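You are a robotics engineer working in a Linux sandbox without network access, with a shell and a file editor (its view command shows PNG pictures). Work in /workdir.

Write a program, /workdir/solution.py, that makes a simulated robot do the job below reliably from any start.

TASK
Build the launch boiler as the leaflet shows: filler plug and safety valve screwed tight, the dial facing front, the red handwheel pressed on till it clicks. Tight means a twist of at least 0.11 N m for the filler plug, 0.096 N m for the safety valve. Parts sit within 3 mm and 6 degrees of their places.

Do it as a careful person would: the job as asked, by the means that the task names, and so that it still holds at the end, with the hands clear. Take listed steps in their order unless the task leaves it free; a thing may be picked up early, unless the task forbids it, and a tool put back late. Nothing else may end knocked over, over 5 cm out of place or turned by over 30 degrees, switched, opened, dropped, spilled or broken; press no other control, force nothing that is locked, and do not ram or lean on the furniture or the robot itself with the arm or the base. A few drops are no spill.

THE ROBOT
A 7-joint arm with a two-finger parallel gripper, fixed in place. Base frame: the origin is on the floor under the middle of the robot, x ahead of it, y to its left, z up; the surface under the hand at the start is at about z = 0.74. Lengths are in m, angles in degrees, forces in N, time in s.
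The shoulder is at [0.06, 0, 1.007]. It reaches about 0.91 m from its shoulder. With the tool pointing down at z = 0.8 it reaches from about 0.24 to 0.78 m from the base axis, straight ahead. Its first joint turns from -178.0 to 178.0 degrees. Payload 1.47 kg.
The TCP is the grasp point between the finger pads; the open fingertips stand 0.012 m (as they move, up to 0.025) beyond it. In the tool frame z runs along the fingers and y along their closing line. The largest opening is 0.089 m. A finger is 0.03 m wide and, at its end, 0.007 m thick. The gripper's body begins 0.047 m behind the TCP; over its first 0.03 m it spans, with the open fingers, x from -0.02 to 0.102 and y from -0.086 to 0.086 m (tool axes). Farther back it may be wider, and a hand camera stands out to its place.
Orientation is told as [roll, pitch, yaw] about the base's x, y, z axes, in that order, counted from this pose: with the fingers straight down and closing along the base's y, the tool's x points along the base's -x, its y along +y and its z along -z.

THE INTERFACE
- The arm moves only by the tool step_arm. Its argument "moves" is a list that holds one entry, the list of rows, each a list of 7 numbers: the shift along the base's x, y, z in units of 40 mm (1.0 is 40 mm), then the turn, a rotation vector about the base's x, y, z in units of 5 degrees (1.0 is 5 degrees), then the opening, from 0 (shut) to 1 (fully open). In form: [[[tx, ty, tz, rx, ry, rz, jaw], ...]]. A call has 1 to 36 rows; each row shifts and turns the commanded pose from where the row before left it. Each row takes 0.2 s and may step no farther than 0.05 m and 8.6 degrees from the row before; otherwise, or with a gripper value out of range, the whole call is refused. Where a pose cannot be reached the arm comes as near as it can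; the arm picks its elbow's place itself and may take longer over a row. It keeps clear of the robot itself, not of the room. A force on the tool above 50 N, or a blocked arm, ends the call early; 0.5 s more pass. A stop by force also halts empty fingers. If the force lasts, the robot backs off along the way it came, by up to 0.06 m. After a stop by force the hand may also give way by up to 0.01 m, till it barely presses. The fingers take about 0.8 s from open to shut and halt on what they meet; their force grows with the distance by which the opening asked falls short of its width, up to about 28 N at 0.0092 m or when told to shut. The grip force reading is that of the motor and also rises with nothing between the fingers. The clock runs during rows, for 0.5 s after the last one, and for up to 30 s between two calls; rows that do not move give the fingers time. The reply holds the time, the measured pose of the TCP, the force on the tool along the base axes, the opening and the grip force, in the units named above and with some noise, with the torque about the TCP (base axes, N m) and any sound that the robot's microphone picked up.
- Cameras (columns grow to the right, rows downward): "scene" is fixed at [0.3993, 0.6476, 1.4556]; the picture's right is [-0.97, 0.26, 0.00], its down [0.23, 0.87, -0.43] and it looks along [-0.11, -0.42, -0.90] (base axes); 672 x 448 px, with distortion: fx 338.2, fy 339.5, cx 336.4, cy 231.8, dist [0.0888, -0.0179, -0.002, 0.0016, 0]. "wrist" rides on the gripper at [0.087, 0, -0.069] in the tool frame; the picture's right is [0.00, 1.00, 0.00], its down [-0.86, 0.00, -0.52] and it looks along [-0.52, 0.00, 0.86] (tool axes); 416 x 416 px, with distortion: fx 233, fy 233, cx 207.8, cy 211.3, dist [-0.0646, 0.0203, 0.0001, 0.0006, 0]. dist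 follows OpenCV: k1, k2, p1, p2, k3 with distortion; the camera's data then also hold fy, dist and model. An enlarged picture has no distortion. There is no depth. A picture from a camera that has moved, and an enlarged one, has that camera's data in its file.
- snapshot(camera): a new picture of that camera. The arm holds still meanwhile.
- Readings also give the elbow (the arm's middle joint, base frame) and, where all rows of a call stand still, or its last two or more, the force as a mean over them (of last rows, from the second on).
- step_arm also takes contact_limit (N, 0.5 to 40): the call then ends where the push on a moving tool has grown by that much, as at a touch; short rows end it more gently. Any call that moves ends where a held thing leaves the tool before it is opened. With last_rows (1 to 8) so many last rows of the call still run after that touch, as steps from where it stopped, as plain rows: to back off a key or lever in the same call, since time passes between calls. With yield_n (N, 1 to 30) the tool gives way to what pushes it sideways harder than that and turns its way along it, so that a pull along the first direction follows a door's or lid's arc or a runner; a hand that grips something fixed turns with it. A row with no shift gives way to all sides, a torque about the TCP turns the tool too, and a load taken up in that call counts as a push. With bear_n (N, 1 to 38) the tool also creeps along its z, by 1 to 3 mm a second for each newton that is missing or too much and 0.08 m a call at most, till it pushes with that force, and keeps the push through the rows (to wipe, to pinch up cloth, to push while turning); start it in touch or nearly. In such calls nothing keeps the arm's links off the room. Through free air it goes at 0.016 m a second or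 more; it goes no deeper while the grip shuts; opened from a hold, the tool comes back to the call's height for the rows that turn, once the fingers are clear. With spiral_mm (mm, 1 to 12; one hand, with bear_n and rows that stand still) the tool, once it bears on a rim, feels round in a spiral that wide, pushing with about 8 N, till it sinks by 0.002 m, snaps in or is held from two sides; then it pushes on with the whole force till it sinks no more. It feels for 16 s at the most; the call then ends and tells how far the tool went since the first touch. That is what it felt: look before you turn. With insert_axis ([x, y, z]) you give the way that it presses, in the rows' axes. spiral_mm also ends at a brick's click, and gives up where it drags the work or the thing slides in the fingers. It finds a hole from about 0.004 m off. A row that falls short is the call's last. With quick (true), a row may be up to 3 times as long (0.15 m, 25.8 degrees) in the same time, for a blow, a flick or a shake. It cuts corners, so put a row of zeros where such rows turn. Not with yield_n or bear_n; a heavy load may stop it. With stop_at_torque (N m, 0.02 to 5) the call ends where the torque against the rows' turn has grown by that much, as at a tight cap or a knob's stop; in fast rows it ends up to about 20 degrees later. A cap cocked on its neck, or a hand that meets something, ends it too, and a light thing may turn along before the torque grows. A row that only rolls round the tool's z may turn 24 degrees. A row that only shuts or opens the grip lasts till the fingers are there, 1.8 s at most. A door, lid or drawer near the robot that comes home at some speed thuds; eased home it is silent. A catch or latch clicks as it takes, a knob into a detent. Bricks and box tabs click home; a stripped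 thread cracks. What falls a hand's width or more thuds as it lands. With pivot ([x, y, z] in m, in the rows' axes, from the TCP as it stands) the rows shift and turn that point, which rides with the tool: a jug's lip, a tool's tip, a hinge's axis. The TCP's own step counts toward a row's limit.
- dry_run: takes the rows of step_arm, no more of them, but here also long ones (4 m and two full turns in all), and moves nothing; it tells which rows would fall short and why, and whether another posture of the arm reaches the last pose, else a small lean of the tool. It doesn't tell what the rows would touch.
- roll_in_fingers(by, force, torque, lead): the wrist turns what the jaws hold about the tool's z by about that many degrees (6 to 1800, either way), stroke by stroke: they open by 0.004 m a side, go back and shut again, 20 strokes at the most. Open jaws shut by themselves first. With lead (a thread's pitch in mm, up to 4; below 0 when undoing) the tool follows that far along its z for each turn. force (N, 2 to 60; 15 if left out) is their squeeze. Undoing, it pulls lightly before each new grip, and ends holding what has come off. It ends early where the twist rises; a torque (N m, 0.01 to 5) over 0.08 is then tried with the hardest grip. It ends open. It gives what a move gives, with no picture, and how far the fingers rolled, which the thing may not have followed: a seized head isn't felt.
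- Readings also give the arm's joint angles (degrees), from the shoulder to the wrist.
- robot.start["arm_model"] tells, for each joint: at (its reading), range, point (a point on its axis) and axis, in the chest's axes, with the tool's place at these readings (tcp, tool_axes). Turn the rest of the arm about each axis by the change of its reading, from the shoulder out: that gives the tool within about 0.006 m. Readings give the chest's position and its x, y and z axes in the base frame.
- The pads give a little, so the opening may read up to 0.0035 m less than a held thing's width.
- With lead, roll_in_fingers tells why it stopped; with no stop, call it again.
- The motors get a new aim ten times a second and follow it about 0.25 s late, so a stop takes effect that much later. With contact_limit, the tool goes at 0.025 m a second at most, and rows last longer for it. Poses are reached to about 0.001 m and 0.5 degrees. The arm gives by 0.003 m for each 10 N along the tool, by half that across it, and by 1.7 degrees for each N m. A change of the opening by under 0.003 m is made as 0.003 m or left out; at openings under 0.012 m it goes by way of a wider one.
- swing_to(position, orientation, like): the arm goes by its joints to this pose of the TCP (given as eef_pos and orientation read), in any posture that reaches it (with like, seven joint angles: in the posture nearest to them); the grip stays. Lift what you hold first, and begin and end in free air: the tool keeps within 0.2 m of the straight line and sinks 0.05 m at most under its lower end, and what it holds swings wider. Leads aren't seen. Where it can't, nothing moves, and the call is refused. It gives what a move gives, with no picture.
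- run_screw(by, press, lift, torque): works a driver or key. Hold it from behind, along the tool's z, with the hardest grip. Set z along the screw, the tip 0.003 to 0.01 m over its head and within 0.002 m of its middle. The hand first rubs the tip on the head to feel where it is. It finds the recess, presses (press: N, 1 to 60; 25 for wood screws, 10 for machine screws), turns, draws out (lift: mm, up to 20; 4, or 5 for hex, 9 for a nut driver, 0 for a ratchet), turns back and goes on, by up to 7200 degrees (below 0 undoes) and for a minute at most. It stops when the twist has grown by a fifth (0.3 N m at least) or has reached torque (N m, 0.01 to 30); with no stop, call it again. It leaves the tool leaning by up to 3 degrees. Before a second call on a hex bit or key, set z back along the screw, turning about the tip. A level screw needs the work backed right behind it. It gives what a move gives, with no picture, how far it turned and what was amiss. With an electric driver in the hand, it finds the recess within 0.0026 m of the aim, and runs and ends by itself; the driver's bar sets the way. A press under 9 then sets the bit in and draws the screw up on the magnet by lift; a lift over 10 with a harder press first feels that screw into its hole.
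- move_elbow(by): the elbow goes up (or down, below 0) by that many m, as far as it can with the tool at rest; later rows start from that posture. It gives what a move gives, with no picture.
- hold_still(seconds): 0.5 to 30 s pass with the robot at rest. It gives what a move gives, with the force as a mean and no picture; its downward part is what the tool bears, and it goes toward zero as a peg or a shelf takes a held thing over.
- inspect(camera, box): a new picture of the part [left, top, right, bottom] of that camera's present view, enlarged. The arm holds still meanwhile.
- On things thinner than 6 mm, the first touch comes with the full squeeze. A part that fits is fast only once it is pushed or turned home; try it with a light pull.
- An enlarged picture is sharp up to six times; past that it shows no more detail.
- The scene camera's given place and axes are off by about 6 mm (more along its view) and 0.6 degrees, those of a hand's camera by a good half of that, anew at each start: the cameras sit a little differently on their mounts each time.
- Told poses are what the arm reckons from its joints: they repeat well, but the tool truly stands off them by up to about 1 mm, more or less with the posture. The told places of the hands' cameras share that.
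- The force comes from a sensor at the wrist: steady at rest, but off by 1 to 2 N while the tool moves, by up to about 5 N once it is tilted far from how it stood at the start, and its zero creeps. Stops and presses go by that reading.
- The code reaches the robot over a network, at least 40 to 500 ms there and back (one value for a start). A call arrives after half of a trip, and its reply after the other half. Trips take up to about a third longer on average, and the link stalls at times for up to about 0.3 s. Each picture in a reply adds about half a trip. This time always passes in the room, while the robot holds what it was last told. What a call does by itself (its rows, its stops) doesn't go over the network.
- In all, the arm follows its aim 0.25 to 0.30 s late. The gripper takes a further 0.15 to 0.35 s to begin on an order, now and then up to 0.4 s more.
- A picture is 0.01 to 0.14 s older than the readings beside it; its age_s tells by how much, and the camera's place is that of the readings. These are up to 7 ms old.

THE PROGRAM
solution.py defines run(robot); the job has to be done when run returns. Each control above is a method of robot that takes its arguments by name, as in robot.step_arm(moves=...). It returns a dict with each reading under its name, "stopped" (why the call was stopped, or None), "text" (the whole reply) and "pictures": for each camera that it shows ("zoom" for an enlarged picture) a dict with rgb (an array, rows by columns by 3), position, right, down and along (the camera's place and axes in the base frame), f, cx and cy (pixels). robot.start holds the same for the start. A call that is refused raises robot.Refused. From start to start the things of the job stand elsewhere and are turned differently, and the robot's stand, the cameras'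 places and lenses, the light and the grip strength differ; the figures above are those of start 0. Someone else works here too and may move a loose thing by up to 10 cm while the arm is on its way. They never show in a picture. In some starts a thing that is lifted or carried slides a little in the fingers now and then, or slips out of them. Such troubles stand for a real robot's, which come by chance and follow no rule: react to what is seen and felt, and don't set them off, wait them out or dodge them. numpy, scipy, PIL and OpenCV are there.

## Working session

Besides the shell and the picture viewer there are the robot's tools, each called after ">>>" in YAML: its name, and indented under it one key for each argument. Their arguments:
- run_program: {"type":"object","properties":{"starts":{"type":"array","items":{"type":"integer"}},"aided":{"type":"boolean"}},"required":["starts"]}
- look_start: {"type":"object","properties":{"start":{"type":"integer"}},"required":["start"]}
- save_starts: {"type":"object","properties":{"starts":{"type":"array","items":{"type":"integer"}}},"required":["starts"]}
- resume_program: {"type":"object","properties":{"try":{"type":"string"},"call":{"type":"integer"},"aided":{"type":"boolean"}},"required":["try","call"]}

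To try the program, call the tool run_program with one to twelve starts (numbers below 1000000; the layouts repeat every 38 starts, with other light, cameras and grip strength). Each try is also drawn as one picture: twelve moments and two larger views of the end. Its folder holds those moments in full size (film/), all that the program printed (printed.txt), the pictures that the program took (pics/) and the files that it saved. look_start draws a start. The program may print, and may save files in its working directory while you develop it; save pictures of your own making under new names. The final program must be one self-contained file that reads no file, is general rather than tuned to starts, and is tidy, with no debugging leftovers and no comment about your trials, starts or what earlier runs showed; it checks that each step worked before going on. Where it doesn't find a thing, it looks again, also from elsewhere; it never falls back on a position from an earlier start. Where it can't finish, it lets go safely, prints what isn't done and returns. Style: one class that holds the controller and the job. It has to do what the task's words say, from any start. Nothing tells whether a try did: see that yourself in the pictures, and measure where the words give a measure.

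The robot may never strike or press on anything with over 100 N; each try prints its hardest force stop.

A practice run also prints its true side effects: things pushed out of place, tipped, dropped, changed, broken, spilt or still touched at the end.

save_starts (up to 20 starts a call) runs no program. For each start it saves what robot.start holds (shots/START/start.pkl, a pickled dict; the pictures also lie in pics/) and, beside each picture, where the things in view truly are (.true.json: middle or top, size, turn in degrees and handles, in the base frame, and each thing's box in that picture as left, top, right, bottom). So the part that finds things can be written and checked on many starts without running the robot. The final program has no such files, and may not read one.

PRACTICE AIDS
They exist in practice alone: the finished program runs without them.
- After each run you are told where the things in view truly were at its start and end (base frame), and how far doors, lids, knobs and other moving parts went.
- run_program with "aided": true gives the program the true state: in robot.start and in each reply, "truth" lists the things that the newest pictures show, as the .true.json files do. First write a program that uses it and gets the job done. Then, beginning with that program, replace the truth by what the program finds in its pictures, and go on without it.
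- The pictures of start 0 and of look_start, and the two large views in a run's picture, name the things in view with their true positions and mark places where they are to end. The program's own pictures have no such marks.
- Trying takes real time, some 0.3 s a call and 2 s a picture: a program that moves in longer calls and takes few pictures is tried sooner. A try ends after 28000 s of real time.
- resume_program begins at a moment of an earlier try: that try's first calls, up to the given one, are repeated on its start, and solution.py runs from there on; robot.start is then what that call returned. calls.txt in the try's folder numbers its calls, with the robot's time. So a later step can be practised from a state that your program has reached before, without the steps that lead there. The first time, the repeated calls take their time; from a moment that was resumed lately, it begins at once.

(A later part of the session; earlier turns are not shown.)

```bash
cd /workdir && cat src/35_finding.py src/37_search.py
```

```text
# ------------------------------------------------------------------ finding things

def top_view(view, frame, xs, ys, image, mask):
    """An image of the view laid onto the plane z = 0 of the frame, and where the mask leaves it in sight."""
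    grid = np.stack([*np.meshgrid(xs, ys), np.zeros((len(ys), len(xs)))], -1)
    pixels = project(view, moved(frame, grid))
    return sample(image, pixels), (moved(inverse(view.T) @ frame, grid)[..., 2] > 1) & (sample(mask, pixels) > 0.99)


def uncovered(view, solids, margin):
    """A mask of where the picture shows none of the (shape, pose) pairs; flat ground doesn't count."""
    mask = np.pad(view.filled[1:-1, 1:-1], 1) * np.uint8(255)
    for shape, T in solids:
        for face in project(view, moved(T, shape.faces[~np.isin(shape.paints, ('wood', 'grey'))])):
            cv2.fillConvexPoly(mask, face.clip(-20000, 20000).astype(np.int32), 0)
    return cv2.erode(mask, np.ones((2 * margin + 1,) * 2, np.uint8))


def open_pixels(view):
    """A mask of where the picture is not covered by the hand."""
    if view.open is None:
        view.open = uncovered(view, view.blockers[:1], 5)
    return view.open


def tints(view, wood):
    """How much lighter, redder and yellower than the board each pixel is."""
    return np.moveaxis(view.tones / np.float32(PACKING[view.tones.dtype]) - wood, -1, 0)


def board_guess(view, near, span, yaws, step):
    """The pose near the given one at which the bright, warm board with the dark bedplate on it stands out best."""
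    xs, ys = np.arange(-370, 455, step), np.arange(-245, 150, step)
    pattern = np.zeros((len(ys), len(xs)), np.float32)
    for shape, value in ((SHAPES['board'], 1), (SHAPES['bedplate'], -0.5)):
        pattern[np.ix_((ys > shape.low[1]) & (ys < shape.high[1]), (xs > shape.low[0]) & (xs < shape.high[0]))] = value
    best = (-np.inf, None)
    for yaw in yaws:
        frame = near @ turn(Z, yaw)
        tones, seen = top_view(view, frame, *(np.arange(v[0] - span, v[-1] + span, step) for v in (xs, ys)),
                               view.tones, open_pixels(view))
        tones = tones - np.median(tones[seen], axis=0)
        wood = (np.tanh((tones[..., 1] - 0.05) / 0.1) + tones[..., 0]) * seen
        score = cv2.matchTemplate(wood.astype(np.float32), pattern - pattern.mean(), cv2.TM_CCORR)
        row, column = np.unravel_index(score.argmax(), score.shape)
        if score.max() > best[0]:
            best = (score.max(), frame @ shift(column * step - span, row * step - span))
    return best[1]


def leaflet_guess(views, board, wood):
    """The pose of the leaflet, which leans back behind the board: where its white rim borders on something else."""
    rim = [(x, 5) for x in np.linspace(-205, 205, 14)] + [(s * 205, z) for s in (1, -1) for z in np.linspace(20, 150, 6)]
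    beyond = [(x, -7) for x in np.linspace(-205, 205, 14)] + [(s * 218, z) for s in (1, -1) for z in np.linspace(20, 150, 6)]
    lean = turn(X, -30)
    spots = moved(lean, np.insert(np.array(rim + beyond), 1, 0, axis=1))
    places = moved(board, [(x, y, -BOARD_THICKNESS) for x in range(-300, 400, 8) for y in range(120, 380, 6)])
    papers = []
    for view in views:
        light, red, yellow = tints(view, wood)
        paper = expit((-0.1 - yellow) / 0.03) * expit((red + 0.29) / 0.03) * expit((light + 0.7) / 0.1)
        papers.append(np.dstack([packed(paper), open_pixels(view)]))
    best = (-np.inf, None)
    for yaw in np.arange(-40, 41, 2.5):
        R = (board @ turn(Z, yaw))[:3, :3]
        score = 0
        for view, paper in zip(views, papers):
            values = sample(paper, project(view, places[:, None] + spots @ R.T))
            inside, outside = np.split(values, 2, axis=1)
            score = score + ((inside[..., 0] - outside[..., 0]) * inside[..., 1] * outside[..., 1]).sum(1)
        if score.max() > best[0]:
            best = (score.max(), pose(places[score.argmax()], R) @ lean)
    return best[1]


def sphere(count):
    k = np.arange(count) + 0.5
    z, a = 1 - 2 * k / count, k * np.pi * (3 - 5 ** 0.5)
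    return np.c_[np.sqrt(1 - z * z) * np.cos(a), np.sqrt(1 - z * z) * np.sin(a), z]


SIGHTS = sphere(300)
PAINTS = ('brass', 'copper', 'black', 'white', 'red', 'steel')


@lru_cache(None)
def attitudes(kind):
    """The turns in which a loose part is looked for."""
    if not KINDS[kind].round:
        ups = [Z, Y, -Y, X, -X, -Z] + [(turn(Z, a) @ turn(X, tilt))[:3, 2] for tilt in (14, 28) for a in range(0, 360, 60)]
        yaws = range(0, 360, 15) if kind == 'dial' else range(0, 360 if kind == 'barrel' else 180, 9)
        return np.array([(turn(Z, yaw) @ swing(up, Z))[:3, :3] for up in ups for yaw in yaws])
    level = [turn(Z, a)[:3, 0] for a in range(0, 360, 10)]
    return np.array([swing(Z, axis)[:3, :3] for axis in (Z, -Z, *level, *sphere(170))])


@lru_cache(None)
def template(kind, sight):
    """Edge points, their tangents, skin points and their paints, as a part shows them from one side."""
    shape = SHAPES[kind]
    eye = shape.middle + 400 * SIGHTS[sight]
    points, tangents = visible_edges(shape, eye)
    facing = np.flatnonzero(shape.skin_normals @ SIGHTS[sight] > 0.35)
    facing = facing[np.linspace(0, len(facing) - 1, 120).astype(int)]
    facing = facing[~hidden(shape, eye, shape.skin[facing])]
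    facing = facing[np.linspace(0, len(facing) - 1, 30).astype(int)]
    some = np.linspace(0, len(points) - 1, 70).astype(int)
    return (points[some] - shape.middle, tangents[some], shape.skin[facing] - shape.middle,
            np.array([PAINTS.index(paint) for paint in shape.skin_paints[facing]]))


def patch_about(view, centre, half=110, scale=0.8):
    """A cut-out that faces the centre: the strength of its edges in eight directions, and its paints."""
    sight = unit(view.T[:3, 3] - centre)
    right = unit(np.cross(sight, view.T[:3, 1]))
    axes = np.array([right, np.cross(right, sight)])
    steps = np.arange(-half, half + 1) * scale
    pixels = project(view, centre + np.stack(np.meshgrid(steps, steps), -1) @ axes)
    tones, seen = sample(view.tones, pixels), sample(open_pixels(view), pixels)
    gx, gy = (cv2.Sobel(tones, -1, *order, scale=0.25) for order in ((1, 0), (0, 1)))
    a, b = (gx * gx - gy * gy).sum(2), 2 * (gx * gy).sum(2)
    strength = np.hypot(a, b) ** 0.5
    merit = seen * strength ** 2 / (strength ** 2 + 0.1 ** 2) * (strength > 0.6 * cv2.dilate(strength, np.ones((3, 3))))
    normal = np.arctan2(b, a)
    edges = [merit * np.maximum(0, -np.cos(normal - k * np.pi / 4)) ** 2 for k in range(8)]
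    return SimpleNamespace(sight=sight, axes=axes / scale, half=half, scale=scale, edges=np.array(edges, np.float32),
                           paints=sample(view.paints, pixels).transpose(2, 0, 1) * seen)


def search(kind, centre, lifts, patches, count=3):
    """The best few poses of a part near the centre, with its lowest point at one of the given heights."""
    shape, turns = SHAPES[kind], attitudes(kind)
    step = max(1.6, shape.reach / 11)
    grid = np.arange(-6, 7) * step
    shifts = np.array([(x, y, z - centre[2]) for x in grid for y in grid for z in lifts if np.hypot(x, y) < 6.3 * step])
    stand = -((shape.cloud[::3] - shape.middle) @ turns[:, 2].T).min(0)
    total = 0
    for patch in patches:
        size, blur = 2 * patch.half + 1, 2 * round(0.4 * step / patch.scale) + 1
        maps = np.array([cv2.blur(cv2.dilate(e, np.ones((blur, blur))), (blur, blur)) for e in patch.edges] + list(patch.paints))
        seen = [template(kind, sight) for sight in ((patch.sight @ turns) @ SIGHTS.T).argmax(1)]
        points, tangents, skin, paints = (np.array(one) for one in zip(*seen))
        flat = np.einsum('ij,njk->nki', patch.axes, turns)
        along = tangents @ flat
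        layers = np.c_[np.rint(np.arctan2(along[..., 1], along[..., 0]) * 8 / np.pi).astype(int) % 8, 8 + paints]
        pixels = np.concatenate([points, skin], 1) @ flat + stand[:, None, None] * patch.axes[:, 2] + patch.half
        index = layers * size * size + np.rint(pixels).astype(int) @ (1, size)
        offsets = np.rint(shifts @ patch.axes.T).astype(int) @ (1, size)
        maps = packed(maps)
        values = np.array([maps.take(row[:, None] + offsets, mode='clip') for row in index])
        total = total + values[:, :70].mean(1, dtype=np.float32) + 0.5 * values[:, 70:].mean(1, dtype=np.float32)
    found, best = [], total.max(1)
    for _ in range(count):
        n = best.argmax()
        middle = centre + shifts[total[n].argmax()] + Z * stand[n]
        found.append((best[n] / 255 / len(patches), pose(middle, turns[n]) @ pose(-shape.middle)))
        alike = turns[:, :, 2] @ turns[n][:, 2] > 0.88
        if not KINDS[kind].round:
            alike &= turns[:, :, 0] @ turns[n][:, 0] > 0.88
        best[alike] = 0
    return found


def wood_tone(views, board):
    """The board's colour, against which all other colours are judged."""
    spots = moved(board, [(x, y, 0) for x in range(-320, 410, 8) for y in range(-195, 105, 8)])
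    tones = np.vstack([sample(view.tones, project(view, spots[in_sight(view, spots)])[None])[0] for view in views])
    return np.median(tones[tones[:, 0] > np.median(tones[:, 0]) - 0.15], axis=0)


def paint_maps(view, wood):
    """How much each pixel looks like each of the PAINTS."""
    light, red, yellow = tints(view, wood)
    not_green, scarlet = expit((red + 0.32) / 0.03), expit((red - 2 * yellow - 0.8) / 0.1)
    return np.dstack([packed(expit((yellow - 0.15) / 0.04) * expit((yellow + 0.15 - red) / 0.05)),
                      packed(expit((red - 0.25) / 0.05) * expit((red - yellow - 0.08) / 0.05) * (1 - scarlet)),
                      packed(expit((-0.68 - light) / 0.08) * expit((0.02 - yellow) / 0.04) * not_green),
                      packed(expit((-0.13 - yellow) / 0.035) * expit((light + 0.12) / 0.08) * not_green),
                      packed(scarlet), packed(np.full_like(light, 0.6))])


def paint_layers(views, frame, xs, ys, known):
    """At a few heights over the frame, how well the views agree on each paint, leaving out known things."""
    masks = [uncovered(view, known, 3) & open_pixels(view) for view in views]
    layers = {}
    for height in (-5, 7, 19):
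        total, count = 0, 0
        for view, mask in zip(views, masks):
            shares, seen = top_view(view, frame @ shift(z=height), xs, ys, view.paints, mask)
            eye = moved(inverse(frame), view.T[:3, 3])
            weight = np.float32(seen * view.f ** 2 / ((xs - eye[0]) ** 2 + (ys[:, None] - eye[1]) ** 2 + eye[2] ** 2))[..., None]
            total, count = total + weight * np.log(shares + 0.08), count + weight
        layers[height] = np.exp((total - 0.75) / (count + 0.3)) - 0.08
    return layers


def blobs(layers, xs, ys, kind):
    """The places, best first, at which a patch of the part's paint and size stands out."""
    size = max(3.5, SHAPES[kind].reach / 4) / (xs[1] - xs[0])
    planes = [layer[..., PAINTS.index(KINDS[kind].paint)] for layer in layers.values()]
    peaks = np.array([cv2.GaussianBlur(p, (0, 0), size) - 0.8 * cv2.GaussianBlur(p, (0, 0), 2 * size + 7) for p in planes])
    best = peaks.max(0)
    rows, columns = np.nonzero((best > 0.02) & (best >= cv2.dilate(best, np.ones((9, 9)))))
    return np.c_[xs[columns], ys[rows], np.array(list(layers))[peaks.argmax(0)[rows, columns]]][np.argsort(-best[rows, columns])]


def paint_match(shape, T, view):
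    """How well the model's paints agree with the picture, and how much of them lies just outside its outline."""
    eye = moved(inverse(T), view.T[:3, 3])
    front = np.flatnonzero(np.einsum('ij,ij->i', shape.normals, shape.faces[:, 0] - eye) < 0)
    front = front[np.argsort(-np.linalg.norm(shape.faces[front].mean(1) - eye, axis=1))]
    scale = np.linalg.norm(eye - shape.middle) / view.f / 0.5
    corners = project(view, moved(T, shape.faces[front])) * scale
    low = corners.min((0, 1)) - 12
    labels = np.full(np.ceil(corners.max((0, 1)) + 12 - low).astype(int)[::-1], 255, np.uint8)
    for face, paint in zip(np.rint(corners - low).astype(np.int32), shape.paints[front]):
        cv2.fillConvexPoly(labels, face, PAINTS.index(paint))
    pixels = (np.stack(np.meshgrid(*map(np.arange, labels.shape[::-1])), -1) + low) / scale
    paints, seen = sample(view.paints, pixels), sample(open_pixels(view), pixels) > 0.9
    away = cv2.distanceTransform((labels == 255).astype(np.uint8), cv2.DIST_L2, 3)
    inside, round_it = seen & (away == 0), seen & (away > 3) & (away < 9)
    if inside.sum() < 30 or round_it.sum() < 30:
        return None
    return paints[inside, labels[inside]].mean(), paints[round_it, np.bincount(labels[inside]).argmax()].mean()


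def rate(kind, T, views):
    """How well a pose explains the views: the share of edges found, the paints, and the worth of it all."""
    shape = SHAPES[kind]
    support, count = edge_support(shape, T, views)
    matches = [m for m in (paint_match(shape, T, view) for view in views) if m is not None]
    inside, outside = np.mean(matches, axis=0) if matches else (0, 0)
    worth = max(0, support - 0.3) * count / len(views) * (inside - outside + 0.1)
    return SimpleNamespace(kind=kind, T=T, views=views, support=support, inside=inside, outside=outside, worth=worth)


def fitted(kind, T, views, *how, **options):
    """The rated result of a fit; the views themselves stay as they are."""
    views = [SimpleNamespace(**vars(view)) for view in views]
    return rate(kind, fit(SHAPES[kind], T, views, *how, **options), views)


def best_views(views, centre, count=3):
    corners = centre + np.array([(0, 0, 0), (20, 20, 10), (-20, 20, 10), (20, -20, 10), (-20, -20, 10)])
    clear = [view for view in views if in_sight(view, corners).sum() >= 4]
    return sorted(clear, key=lambda view: np.linalg.norm(view.T[:3, 3] - centre) / view.f)[:count]


def about_middle(kind, T, step):
    return T @ about(SHAPES[kind].middle, step)


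def polished(kind, T, views, reaches=(3, 2, 1.2, 0.7)):
    """The best of the fits that start from the pose, from its mirror poses and from poses a little off."""
    shape = SHAPES[kind]
    along = np.eye(3)[(shape.high - shape.low).argmax()] * shape.reach / 7
    steps = [np.eye(4), turn(X, 180), pose(along), pose(-along), swing(Z, T[2, :3] * np.sign(T[2, 2] + 1e-6))]
    steps += [turn(Z, a) for a in {'valve': (15, 30, 45), 'dial': (180,)}.get(kind, ())]
    fits = [fitted(kind, about_middle(kind, T, step), views, (4, *reaches), (8, 8, 8, 15, 15, 15)) for step in steps]
    return max(fits, key=lambda one: one.worth)


def sightings(kind, places, views, board):
    """Rated poses of a part near the places, best first."""
    rough = []
    for place in places:
        own = best_views(views, place)
        if len(own) > 1:
            patches = [patch_about(view, place) for view in own]
            spot = moved(inverse(board), place)
            top = BOARD_THICKNESS * (np.maximum(SHAPES['bedplate'].low - spot, spot - SHAPES['bedplate'].high)[:2].max() < 25)
            lifts = board[2, 3] + top + np.array([-12, -8, -4, 0, 3])
            rough += [(score, T, own) for score, T in search(kind, place, lifts, patches)]
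    rough.sort(key=lambda one: -one[0])
    rated = [fitted(kind, T, own, (5, 3, 2, 1.2, 0.7), (6, 6, 6, 12, 12, 12)) for _, T, own in rough[:12]]
    return sorted(rated, key=lambda one: -one.worth)


def overlap(shape, T, other, other_T):
    """The share of a shape's skin that lies in another's bounds."""
    p = moved(inverse(other_T) @ T, shape.skin)
    return ((p > other.low) & (p < other.high)).all(1).mean()


def find_parts(kinds, views, board, xs, ys, known):
    """Finds as many of the parts as the views show, the most telling ones first."""
    kinds, found = list(kinds), []
    for least in (0.5, 0.42):
        solids = known + [(SHAPES[one.kind], one.T) for one in found]
        layers = paint_layers(views, board, xs, ys, solids)
        candidates = [one for kind in set(kinds) for one in sightings(
            kind, moved(board, blobs(layers, xs, ys, kind)[:KINDS[kind].rivals]), views, board)]
        for one in sorted(candidates, key=lambda one: -one.worth):
            shape = SHAPES[one.kind]
            if one.kind in kinds and one.inside > one.outside + 0.1 and not any(
                    max(overlap(shape, one.T, SHAPES[other.kind], other.T), overlap(SHAPES[other.kind], other.T, shape, one.T)) > 0.25
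                    for other in found):
                one = max(one, polished(one.kind, one.T, one.views), key=lambda one: one.worth)
                if one.support > least:
                    found.append(one)
                    kinds.remove(one.kind)
                    for view in views:
                        view.blockers.append((shape, one.T))
        if not kinds:
            break
    return found
```

```bash
cd /workdir && sed -n 1,480p src/50_control.py
```

```text
# ------------------------------------------------------------------ the job

class Setback(Exception):
    """A step did not work out; the message says why."""


class BoilerBuilder:
    """Drives the arm and builds the boiler."""

    def __init__(self, robot):
        self.robot = robot
        self.arm = arm_model(robot.start)
        self.note(robot.start)
        self.opening = OPEN
        self.lens = np.eye(4)
        self.camera = robot.start['pictures']['wrist']
        self.mounts = [inverse(self.tool) @ make_view(self.camera, self.lens).told]
        self.mount = self.mounts[0]
        self.table = 740.0
        self.things = {}
        self.held = None
        self.clutter = np.zeros((0, 3))
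        self.clicked = False
        self.shaken = False
        self.unloaded = np.zeros(3)
        self.trail = []  # DEV

    # -------------------------------------------------------------- moving

    def note(self, reply):
        self.reply = reply
        self.tool = pose(np.array(reply['eef_pos']) * 1000,
                         Rotation.from_euler('xyz', reply['orientation'], degrees=True).as_matrix()) @ TOOL_DOWN
        self.aim = self.tool
        self.joints = np.array(reply['joint angles'], float)
        self.width = reply['width'] * 1000
        self.force = np.array(reply['wrist_force'], float)
        return reply

    def rows_to(self, poses, start):
        rows = []
        for T in poses:
            rows.append([*((T[:3, 3] - start[:3, 3]) / 40).tolist(),
                         *(rotation_vector(T[:3, :3] @ start[:3, :3].T) / 5).tolist(), float(self.opening / OPEN)])
            start = T
        return rows

    def follow(self, poses, step=40.0, rest=1, **options):
        """Moves the tool through the poses; gives the reason if it was stopped on the way."""
        way = [self.aim]
        for T in poses:
            way += between(way[-1], T, step, min(8.0, step))
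        way += way[-1:] * rest
        for first in range(0, len(way) - 1, 36):
            self.step(self.rows_to(way[first + 1:first + 37], way[first]), **options)
            if self.reply['stopped']:
                return self.reply['stopped']
            self.aim = way[min(first + 36, len(way) - 1)]
        return None

    def step(self, rows, **options):
        """One call of the arm; a load that has left the fingers meanwhile is a setback."""
        try:
            self.note(self.robot.step_arm(moves=[rows], **options))
        except self.robot.Refused as refusal:
            raise Setback(f'the arm refused a move: {refusal}')
        if 'heard' in self.reply['text']: self.say('heard', self.reply['text'].partition('heard:')[2])  # DEV
        if self.reply['stopped']: self.say('stopped:', self.reply['stopped'], self.force)  # DEV
        self.clicked |= any(sound in self.reply['text'].partition('heard:')[2] for sound in ('snap', 'click'))
        if self.held is not None and (self.width < self.opening + 1.5 or 'left the tool' in (self.reply['stopped'] or '')):
            self.lose_load()

    def lose_load(self):
        part, self.held, self.shaken = self.held, None, True
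        part.last_seen, part.T = (self.tool @ part.grip)[:3, 3], None
        raise Setback(f'the {part.name} slipped out of the fingers')

    def settle_at(self, tool, within=0.3):
        """Steps to a pose close by until the readings agree with it."""
        for _ in range(4):
            if apart(tool, self.tool) <= within or self.follow([tool @ inverse(self.tool) @ self.aim], step=4, rest=2):
                break

    def set_opening(self, opening):
        self.opening = float(np.clip(opening, 0, OPEN))
        self.follow([self.aim], rest=3)

    def obstacles(self, *without):
        """Points on everything that stands on the table."""
        return np.vstack([self.clutter] + [moved(thing.T, thing.shape.cloud) for thing in self.things.values()
                                           if thing.T is not None and thing is not self.held
                                           and not any(thing is other for other in without)])

    def ground_gap(self, points):
        """The least height of a set of points over the board or the table."""
        level = np.full(points.shape[:-1], self.table)
        if 'board' in self.things:
            board = self.things['board']
            p = moved(inverse(board.T), points)[..., :2]
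            level[((p > board.shape.low[:2] - 1) & (p < board.shape.high[:2] + 1)).all(-1)] += BOARD_THICKNESS
        return (points[..., 2] - level).min(-1)

    def room_at(self, tool, width, cloud):
        """The hand's clearance at a pose."""
        return min(hand_gaps(tool, width, cloud)[0], self.ground_gap(moved(tool, hand_corners(width))))

    def is_free(self, way, cloud, margin=8.0):
        """Whether hand, load and forearm keep clear along a way of (tool pose, joints)."""
        for tool, joints in way:
            if self.room_at(tool, round(self.width), cloud) < margin:
                return False
            if self.held is not None:
                T, shape = tool @ self.held.grip, self.held.shape
                p = moved(inverse(T), cloud)
                if (np.maximum(shape.low - p, p - shape.high).max(1) < margin).any() \
                        or self.ground_gap(moved(T, shape.cloud)) < margin:
                    return False
            if joints is not None and not self.forearm_is_clear(joints, cloud):
                return False
        return True

    def forearm_is_clear(self, joints, cloud):
        points = forward(self.arm, joints)[1]
        links = np.vstack([np.linspace(points[3], points[5], 8), points[6:]])
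        high = cloud[cloud[:, 2] > links[:, 2].min() - 85]
        return links[:, 2].min() > self.table + 95 and not (np.linalg.norm(high[:, None] - links, axis=2) < 85).any()

    def raised(self, tool, height, seed):
        """A reachable pose over the given one, drawn toward the robot if need be, and its joints."""
        inward = unit((self.arm.points[0] - tool[:3, 3]) * (1, 1, 0))
        for pull in (0, 20, 45, 80, 120):
            T = pose(Z * max(0, height - tool[2, 3]) + inward * pull) @ tool
            joints = joints_for(self.arm, T, seed)
            if joints is not None:
                return T, joints
        return None

    def route(self, goal):
        """A clear way to the goal: up as far as is needed, across as the joints turn, and down."""
        end = joints_for(self.arm, goal)
        if end is None:
            return None
        cloud = self.obstacles()
        near = np.linalg.norm((goal - self.tool)[:2, 3]) < 70
        for height in self.table + np.array([0, 90, 130, 170, 210, 250, 290, 340][0 if near else 2:]):
            first, last = self.raised(self.tool, height, self.joints), self.raised(goal, height, end)
            if first is None or last is None:
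                continue
            count = int(max(np.linalg.norm(last[0][:3, 3] - first[0][:3, 3]) / 15, abs(last[1] - first[1]).max() / 4)) + 1
            across = [(forward(self.arm, q)[0], q) for q in np.linspace(first[1], last[1], count + 1)[1:]]
            if self.is_free(across[1:-1], cloud) and self.is_free(
                    [(T, None) for T in between(self.tool, first[0])[1:] + between(last[0], goal)[:-1]], cloud, 1.0):
                return [first[0]] + [T for T, _ in across[1:-1:2]] + [last[0], goal]
        return None

    def travel(self, goal, speed=40.0):
        """Takes the tool through free air to the goal."""
        for attempt in range(3):
            way = self.route(goal)
            stopped = self.follow(way, step=speed) if way else 'no clear way'
            if not stopped and 4 < apart(goal, self.tool) < 15:
                stopped = self.follow([goal], rest=3)
            if not stopped and apart(goal, self.tool) < 5:
                return
            self.say('travel:', stopped, '%.1f' % apart(goal, self.tool), np.round(self.joints), np.round(joints_for(self.arm, goal) if way else 0))  # DEV
            if attempt < 2:
                self.reset_posture(goal)
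        raise Setback(f'the arm did not get there: {stopped or "it fell short"}')

    def reset_posture(self, goal):
        """Rises, and swings by the joints to an elbow-up posture high over the goal."""
        first = self.raised(self.tool, self.table + 320, self.joints)
        if first is not None:
            self.follow([self.tool @ shift(z=-min(30.0, max(0.0, first[0][2, 3] - self.tool[2, 3]))), first[0]])
        last = self.raised(goal, self.table + 340, None)
        if last is not None and self.tool[2, 3] > self.table + 220:
            T, joints = last
            orientation = Rotation.from_matrix((T @ TOOL_DOWN)[:3, :3]).as_euler('xyz', degrees=True)
            try:
                self.note(self.robot.swing_to(position=(T[:3, 3] / 1000).tolist(), orientation=orientation.tolist(),
                                              like=joints.tolist()))
            except self.robot.Refused:
                pass

    # -------------------------------------------------------------- looking

    def look(self, points=None, detail=None):
        """A picture from the hand's camera, enlarged about the points; in several parts if `detail` (mm a pixel) needs it."""
        wrist = self.camera
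        size = np.array(wrist['rgb'].shape[1::-1])
        low, high, side = np.zeros(2), size, size.min()
        if points is not None:
            p = moved(inverse(self.tool @ self.mount @ self.lens), points)
            rays = p[:, :2] / np.maximum(p[:, 2:], 1.0)
            square = np.minimum((rays ** 2).sum(1, keepdims=True), 2.0)
            pixels = rays * (1 + wrist['dist'][0] * square + wrist['dist'][1] * square ** 2) * wrist['f'] + (wrist['cx'], wrist['cy'])
            low, high = (pixels.min(0) - 4).clip(0, size), (pixels.max(0) + 4).clip(0, size)
            side = np.clip(min(max(high - low), detail * side * wrist['f'] / p[:, 2].mean() if detail else side), 70, side)
        counts = np.maximum(1, np.ceil((high - low - 0.15 * side) / (side - 6))).astype(int)
        us, vs = (np.clip((low[k] + high[k] - side) / 2 + (np.arange(n) - (n - 1) / 2) * (side - 6), 0, size[k] - side)
                  for k, n in enumerate(counts))
        picture = stitched([self.robot.inspect(camera='wrist', box=[int(u), int(v), int(u) + int(side), int(v) + int(side)])
                            ['pictures']['zoom'] for v in vs for u in us])
        view = make_view(picture, self.lens)
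        if len(self.mounts) < 30:
            self.mounts.append(inverse(self.tool) @ view.told)
            self.mount = pose(np.median([T[:3, 3] for T in self.mounts], axis=0),
                              Rotation.from_matrix([T[:3, :3] for T in self.mounts]).mean().as_matrix())
        self.tool = view.tool = view.told @ inverse(self.mount)
        view.width = self.width
        view.blockers = [(hand_model(round(self.width, 1)), view.tool)]
        self.keep(view, picture)  # DEV
        return view

    def viewpoint(self, target, azimuth, elevation, distance, above):
        """The tool pose from which the camera sees the target along the azimuth, so far above its picture's middle."""
        slope = angle_between(self.mount[:3, 2], Z)
        R = turn(Z, azimuth) @ turn(Y, elevation - 90 + slope - above) @ TOOL_DOWN
        ray = (turn(Z, azimuth) @ turn(Y, elevation))[:3, 0]
        return pose(np.asarray(target) - ray * distance - R[:3, :3] @ self.mount[:3, 3]) @ R

    def go_to_viewpoint(self, target, azimuth, elevation, distance, above=6.0, subject=None):
        """Goes to the clear and comfortable viewpoint that comes nearest to the one asked for."""
        cloud, choices = self.obstacles(), []
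        others = self.obstacles(subject) - target
        others = others[others[:, 2] > 0]
        for swerve in (0, 20, -20, 45, -45, 75, -75, 110, -110):
            for flatter in (0, 10, 20, -10, -20):
                for farther in (0, 50, 100):
                    tool = self.viewpoint(target, azimuth + swerve, elevation - flatter, distance + farther, above)
                    choices.append((abs(swerve) / 30 + abs(flatter) / 12 + farther / 50, tool))
        best = (np.inf, None)
        for cost, tool in sorted(choices, key=lambda choice: choice[0]):
            if subject is not None and cost < best[0]:
                ray = unit((tool @ self.mount)[:3, 3] - target)
                aside = np.linalg.norm(np.cross(others[others @ ray > 10], ray), axis=1).min(initial=99)
                cost += max(0, 15 - aside) / 4
            if cost < best[0]:
                joints = joints_for(self.arm, tool)
                if cost + awkwardness(joints) < best[0] and self.is_free([(tool, joints)], cloud, 14):
                    best = (cost + awkwardness(joints), tool)
        if best[1] is None:
            raise Setback('no place to look from')
        self.travel(best[1])

    def add(self, name, kind, T):
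        self.things[name] = SimpleNamespace(name=name, kind=kind, shape=SHAPES[kind], T=T, last_seen=None, host=None,
                                            done=False, tries=0, tried_holds=Counter())
        return self.things[name]

    def board_views(self):
        """Pictures that may show the board: the fixed camera's, then the hand's from one place after another."""
        size = self.robot.start['pictures']['scene']['rgb'].shape[1::-1]
        yield make_view(self.robot.inspect(camera='scene', box=[0, 0, *size])['pictures']['zoom'], np.eye(4))
        for azimuth in (30, 0, 60, -30):
            tool = self.viewpoint(moved(turn(Z, azimuth), (480, 0, self.table)), azimuth + 90, 70, 520, 5)
            self.reset_posture(tool)
            self.travel(tool)
            yield self.look()

    def find_bedplate(self):
        """Finds the board roughly, then the bedplate on it and how the camera sits on the hand."""
        for view in self.board_views():
            middle = onto_level(view, view.centre, self.table + BOARD_THICKNESS)
            board = board_guess(view, pose(middle), 420, range(0, 360, 3), 6.0)
            self.add('board', 'board', board)
            self.add('bedplate', 'bedplate', board @ shift(z=BOARD_THICKNESS))
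            self.clutter = moved(board, UNSEEN)
            try:
                if self.calibrate():
                    return
            except Setback:
                pass
        raise Setback('the bedplate was not found')

    def calibrate(self):
        """Fits the camera's seat to views of the fingers and from all round the bedplate; tells whether they agree."""
        bedplate = self.things['bedplate']
        T, views, fingers = bedplate.T, [], []
        for azimuth, elevation in ((180, 80), (180, 48), (-90, 86), (0, 48), (0, 88), (-90, 64)):
            self.go_to_viewpoint(moved(T, (30, -5, 0)), heading(T[:3, 0]) + azimuth, elevation, 270 if views else 350)
            views.append(self.look(moved(T, bedplate.shape.cloud * (1.1 if views else 1.4))))
            if len(views) == 1:
                T = board_guess(views[0], T, 50, range(-5, 6), 2.0)
            views.append(self.look(moved(T, [(x, y, 5) for x in (-80, 80) for y in (-45, 45)])))
        for opening in (30, OPEN):
            self.set_opening(opening)
            shape = hand_model(round(self.width, 1), 3)
            view = self.look(moved(self.tool, shape.cloud), 0.25)
            view.blockers = []
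            fingers.append([shape, view.tool, [view], (1e-3,) * 6])
        every, tries = views + [finger[2][0] for finger in fingers], []
        for depth in range(-12, 13, 3):
            lens = fit_lens(fingers, every, shift(z=depth), (8, 4, 2.5, 1.5, 1, 0.7))
            tries.append((sum(edge_support(*finger[:3])[0] for finger in fingers), lens))
        things = [[bedplate.shape, T, views, (8, 8, 0.01, 0.01, 0.01, 3)]] + fingers
        lens = fit_lens(things, every, max(tries, key=lambda one: one[0])[1], (7, 5, 3))
        things[0][3] = (8, 8, 8, 0.01, 0.01, 3)
        lens = fit_lens(things, every, lens, (2.5, 1.5, 1, 0.7, 0.5))
        T = things[0][1]
        support = [edge_support(*thing[:3])[0] for thing in things]
        print('lens', lens[:3, 3].round(1), rotation_vector(lens).round(2), T[:3, 3].round(1), np.round(support, 2))  # DEV
        if support[0] < 0.5 or min(support) < 0.35:
            return False
        self.lens, self.table = lens, T[2, 3] - 2 * BOARD_THICKNESS
        bedplate.T, self.things['board'].T = T, T @ shift(z=-BOARD_THICKNESS)
        return True

    def sweep(self):
        """Fine pictures of the board and the table round it, each spot from two or more sides, and wide ones."""
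        board = self.things['board'].T
        views, wide_views = [], []
        for xs, azimuth in (((-270, 30, 330), 180), ((330, 30, -270), 0)):
            for x in xs:
                self.go_to_viewpoint(moved(board, (x, -30, 0)), heading(board[:3, 0]) + azimuth, 66, 430, 8)
                views.append(self.look(moved(board, [(x + dx, y, 0) for dx in (-175, 175) for y in (-245, 195)]), 0.62))
                wide_views.append(self.look())
        return views, wide_views

    def prepare(self, views, *subjects):
        """Copies of the views that have their paints and know what may stand in the way of the subjects."""
        blockers = [(thing.shape, self.tool @ thing.grip if thing is self.held else thing.T) for thing in self.things.values()
                    if thing.T is not None and thing.kind not in ('board', 'bedplate', 'racks')
                    and not any(thing is subject for subject in subjects)]
        for view in views:
            if view.paints is None:
                view.paints = paint_maps(view, self.wood)
            open_pixels(view)
        return [SimpleNamespace(**{**vars(view), 'blockers': view.blockers[:1] + blockers}) for view in views]

    def steady(self, views):
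        """Corrects each view's camera by the board and the bedplate."""
        for view in views:
            fit_lens([[self.things[name].shape, self.things[name].T, [view], (1e-3,) * 6] for name in ('board', 'bedplate')],
                     [view], self.lens, (4, 2.5, 1.5, 1), (0.7, 0.15))
        return views

    def survey(self):
        """Looks the table over and finds the leaflet and the parts."""
        board = self.things['board'].T
        views, wide_views = self.sweep()
        self.wood = wood_tone(views, board)
        leaflet = leaflet_guess(wide_views, board, self.wood)
        self.add('leaflet', 'leaflet', fit(SHAPES['leaflet'], leaflet, wide_views, (8, 5, 3, 2), (8, 5, 5, 1, 0.3, 2)))
        self.add('racks', 'racks', board)
        for name, _, _ in STEPS:
            self.add(name, name.rstrip(' 12'), board @ RACKED[name] if name in RACKED else None)
        self.find_missing(self.steady(views), (-440, 500), (-242, 215))
        self.clutter = np.zeros((0, 3))

    def find_missing(self, views, xs, ys):
        """Looks for all parts whose place is not known, in a stretch of the board's frame."""
        missing = [thing for thing in self.things.values() if thing.T is None]
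        known = [(thing.shape, thing.T) for thing in self.things.values()
                 if thing.T is not None and thing.kind not in ('board', 'racks')]
        for one in find_parts([thing.kind for thing in missing], self.prepare(views), self.things['board'].T,
                              np.arange(*xs, 2.0), np.arange(*ys, 2.0), known):
            next(thing for thing in missing if thing.kind == one.kind and thing.T is None).T = one.T
            self.say('found', one.kind, self.where(one.T), 's%.2f i%.2f o%.2f' % (one.support, one.inside, one.outside))  # DEV

    def search_for(self, part):
        """Looks for a part round the place where it was last seen, then all over the table."""
        board = self.things['board'].T
        if part.last_seen is not None:
            x, y, _ = moved(inverse(board), part.last_seen)
            views = []
            for azimuth, elevation in ((-70, 62), (10, 85), (70, 62)):
                centre = moved(board, (x, y, 0))
                self.go_to_viewpoint(centre, heading(centre) + azimuth, elevation, 360)
                views.append(self.look(moved(board, [(x + dx, y + dy, 0) for dx in (-130, 130) for dy in (-130, 130)]), 0.6))
            self.find_missing(self.steady(views), (x - 150, x + 150), (y - 150, y + 150))
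        if part.T is None:
            views = self.steady(self.sweep()[0])
            self.check_places(views)
            self.find_missing(views, (-480, 540), (-242, 240))
        if part.T is None:
            raise Setback(f'the {part.name} was not found')

    def check_places(self, views):
        """Forgets the places of loose parts that the views show to be empty."""
        for part in self.things.values():
            if part.kind in KINDS and part.T is not None and part.host is None and part is not self.held:
                middle = moved(part.T, part.shape.middle)
                own = best_views(self.prepare(views, part), middle, 2)
                if own and in_sight(own[0], moved(part.T, part.shape.cloud[::20])).mean() > 0.7:
                    one = fitted(part.kind, part.T, own, (3, 2, 1.2), (1.5, 1.5, 0.5, 2, 2, 2))
                    if one.support < 0.33 and one.inside < one.outside + 0.15:
                        self.say('gone', part.name, 's%.2f i%.2f o%.2f' % (one.support, one.inside, one.outside))  # DEV
                        part.T, part.last_seen = None, middle

    def look_at(self, part, T, margin=8.0):
        return self.look(moved(T, np.where(CORNERS, part.shape.high + margin, part.shape.low - margin)))

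    def locate(self, part):
        """Finds where a part lies now, from above and from the side; gives the views."""
        for _ in range(3):
            if part.T is None:
                self.search_for(part)
            middle = moved(part.T, part.shape.middle)
            self.go_to_viewpoint(middle, heading(middle) + 50, 85, 240, subject=part)
            self.check_places([self.look(middle + 150 * sphere(20) * (1, 1, 0))])
            for other in [thing for thing in self.things.values() if thing.T is None and thing.last_seen is not None]:
                if other is not part and other.T is None and np.linalg.norm(other.last_seen - middle) < 200:
                    self.search_for(other)
            if part.T is None:
                continue
            views = [self.look_at(part, part.T, 12)]
            self.go_to_viewpoint(middle, heading(middle) - 50, 48, 150 + part.shape.reach, subject=part)
            views = self.prepare(views + [self.look_at(part, part.T, 12)], part)
            for view in views:
                view.play = 0.6
            one = fitted(part.kind, part.T, views, (4, 3, 2, 1.2, 0.7))
            if part.kind in LOOSE or one.support < 0.6:
                rivals = [one] + sightings(part.kind, [middle], views, self.things['board'].T)[:1]
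                one = max((polished(part.kind, rival.T, views) for rival in rivals), key=lambda one: one.worth)
            self.say('located', part.name, self.where(one.T), 's%.2f i%.2f o%.2f' % (one.support, one.inside, one.outside), 'moved %.1f' % np.linalg.norm(moved(one.T, part.shape.middle) - middle))  # DEV
            if one.support > 0.42 and (one.inside > one.outside or part.kind == 'shield'):
                part.T = one.T
                return views
            part.T, part.last_seen = None, middle
        raise Setback(f'the {part.name} was not made out')

    # -------------------------------------------------------------- choosing a grip

    def stance(self, hold, T, cloud, drop):
        """For each offset of a hold on a part at T: what it costs, the opening to come or go with, and the lift it needs."""
        tool = T @ hold.frame
        corners = moved(tool, hand_corners(hold.width))
        corners = corners[corners[:, 2] < corners[:, 2].min() + 14]
        floor = self.ground_gap(corners + (hold.offsets @ tool[:3, :3].T)[:, None])
        lift = np.clip(1.5 - floor, 0, drop)
        costs, openings = np.full((2, len(floor)), np.inf)
        usable = floor + lift > -0.1
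        if usable.any():
            shut = hand_gaps(tool, hold.width, cloud, hold.offsets[usable], most=8.0)
            for spare, penalty in ((6.5, 0), (3.0, 0.4)):
                opening = min(OPEN, hold.width + 2 * spare)
                gap = np.minimum(shut, hand_gaps(tool, opening, cloud, hold.offsets[usable], most=8.0))
                cost = np.full(len(floor), np.inf)
                cost[usable] = np.where(gap > 1, 2 / np.maximum(gap, 1), np.inf) + penalty
                openings[cost < costs], costs = opening, np.minimum(cost, costs)
        return costs + 1 / np.maximum(floor + lift, 0.5) + lift / 3, openings, lift

    def posture_cost(self, tool, cloud):
        """What it costs the arm to stand at a pose, from which it must be able to draw back and to rise."""
        joints = joints_for(self.arm, tool)
        if joints is None or not self.forearm_is_clear(joints, cloud) or not self.raised(tool, tool[2, 3] + 30, joints):
            return np.inf
        return max(awkwardness(joints), awkwardness(joints_for(self.arm, tool @ shift(z=-45), joints)))

    def best_stances(self, hold, poses, cloud, bound, drop=0.0):
        """For each offset of a hold, the cheapest of the part's (cost, pose) pairs: its cost, pose and opening."""
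        best, openings, chosen = np.full(len(hold.costs), np.inf), np.zeros(len(hold.costs)), np.zeros((len(hold.costs), 4, 4))
        for extra, T in poses:
            extra += lean_cost(T @ hold.frame)
            if extra >= bound:
                continue
            costs, opening, lift = self.stance(hold, T, cloud, drop)
            better = costs + extra < np.minimum(best, bound)
            if better.any():
                costs += extra + self.posture_cost(T @ hold.frame @ pose(hold.offsets[np.where(better, costs, np.inf).argmin()]), cloud)
                better = costs < best
                best[better], openings[better], chosen[better] = costs[better], opening[better], T
                chosen[better, 2, 3] += lift[better]
        return best, chosen, openings

    def plan_move(self, part, T, goals, bound, drop=0.0):
        """The cheapest grip that takes the part from T to one of the (cost, pose) pairs which goals(hold) gives."""
        traits, cloud = KINDS[part.kind], self.obstacles(part)
        T = shift(z=max(0, -self.ground_gap(moved(T, part.shape.cloud)))) @ T
        if traits.round and abs(T[2, 2]) < 0.95:
            T = T @ turn(Z, heading(T[2, :2]))
        starts = [(0, about_middle(part.kind, T, flip) @ spin) for flip in traits.flips
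                  for spin in (traits.turns if traits.round else traits.turns[:1])]
        hopes = [(hold.costs.min() + min(lean_cost(start @ hold.frame) for _, start in starts)
                  + min((cost + lean_cost(goal @ hold.frame) for cost, goal in goals(hold)), default=np.inf), hold)
                 for hold in holds(part.kind)]
        plan = None
        for hope, hold in sorted(hopes, key=lambda one: one[0]):
            if hope + 0.7 >= bound:
```

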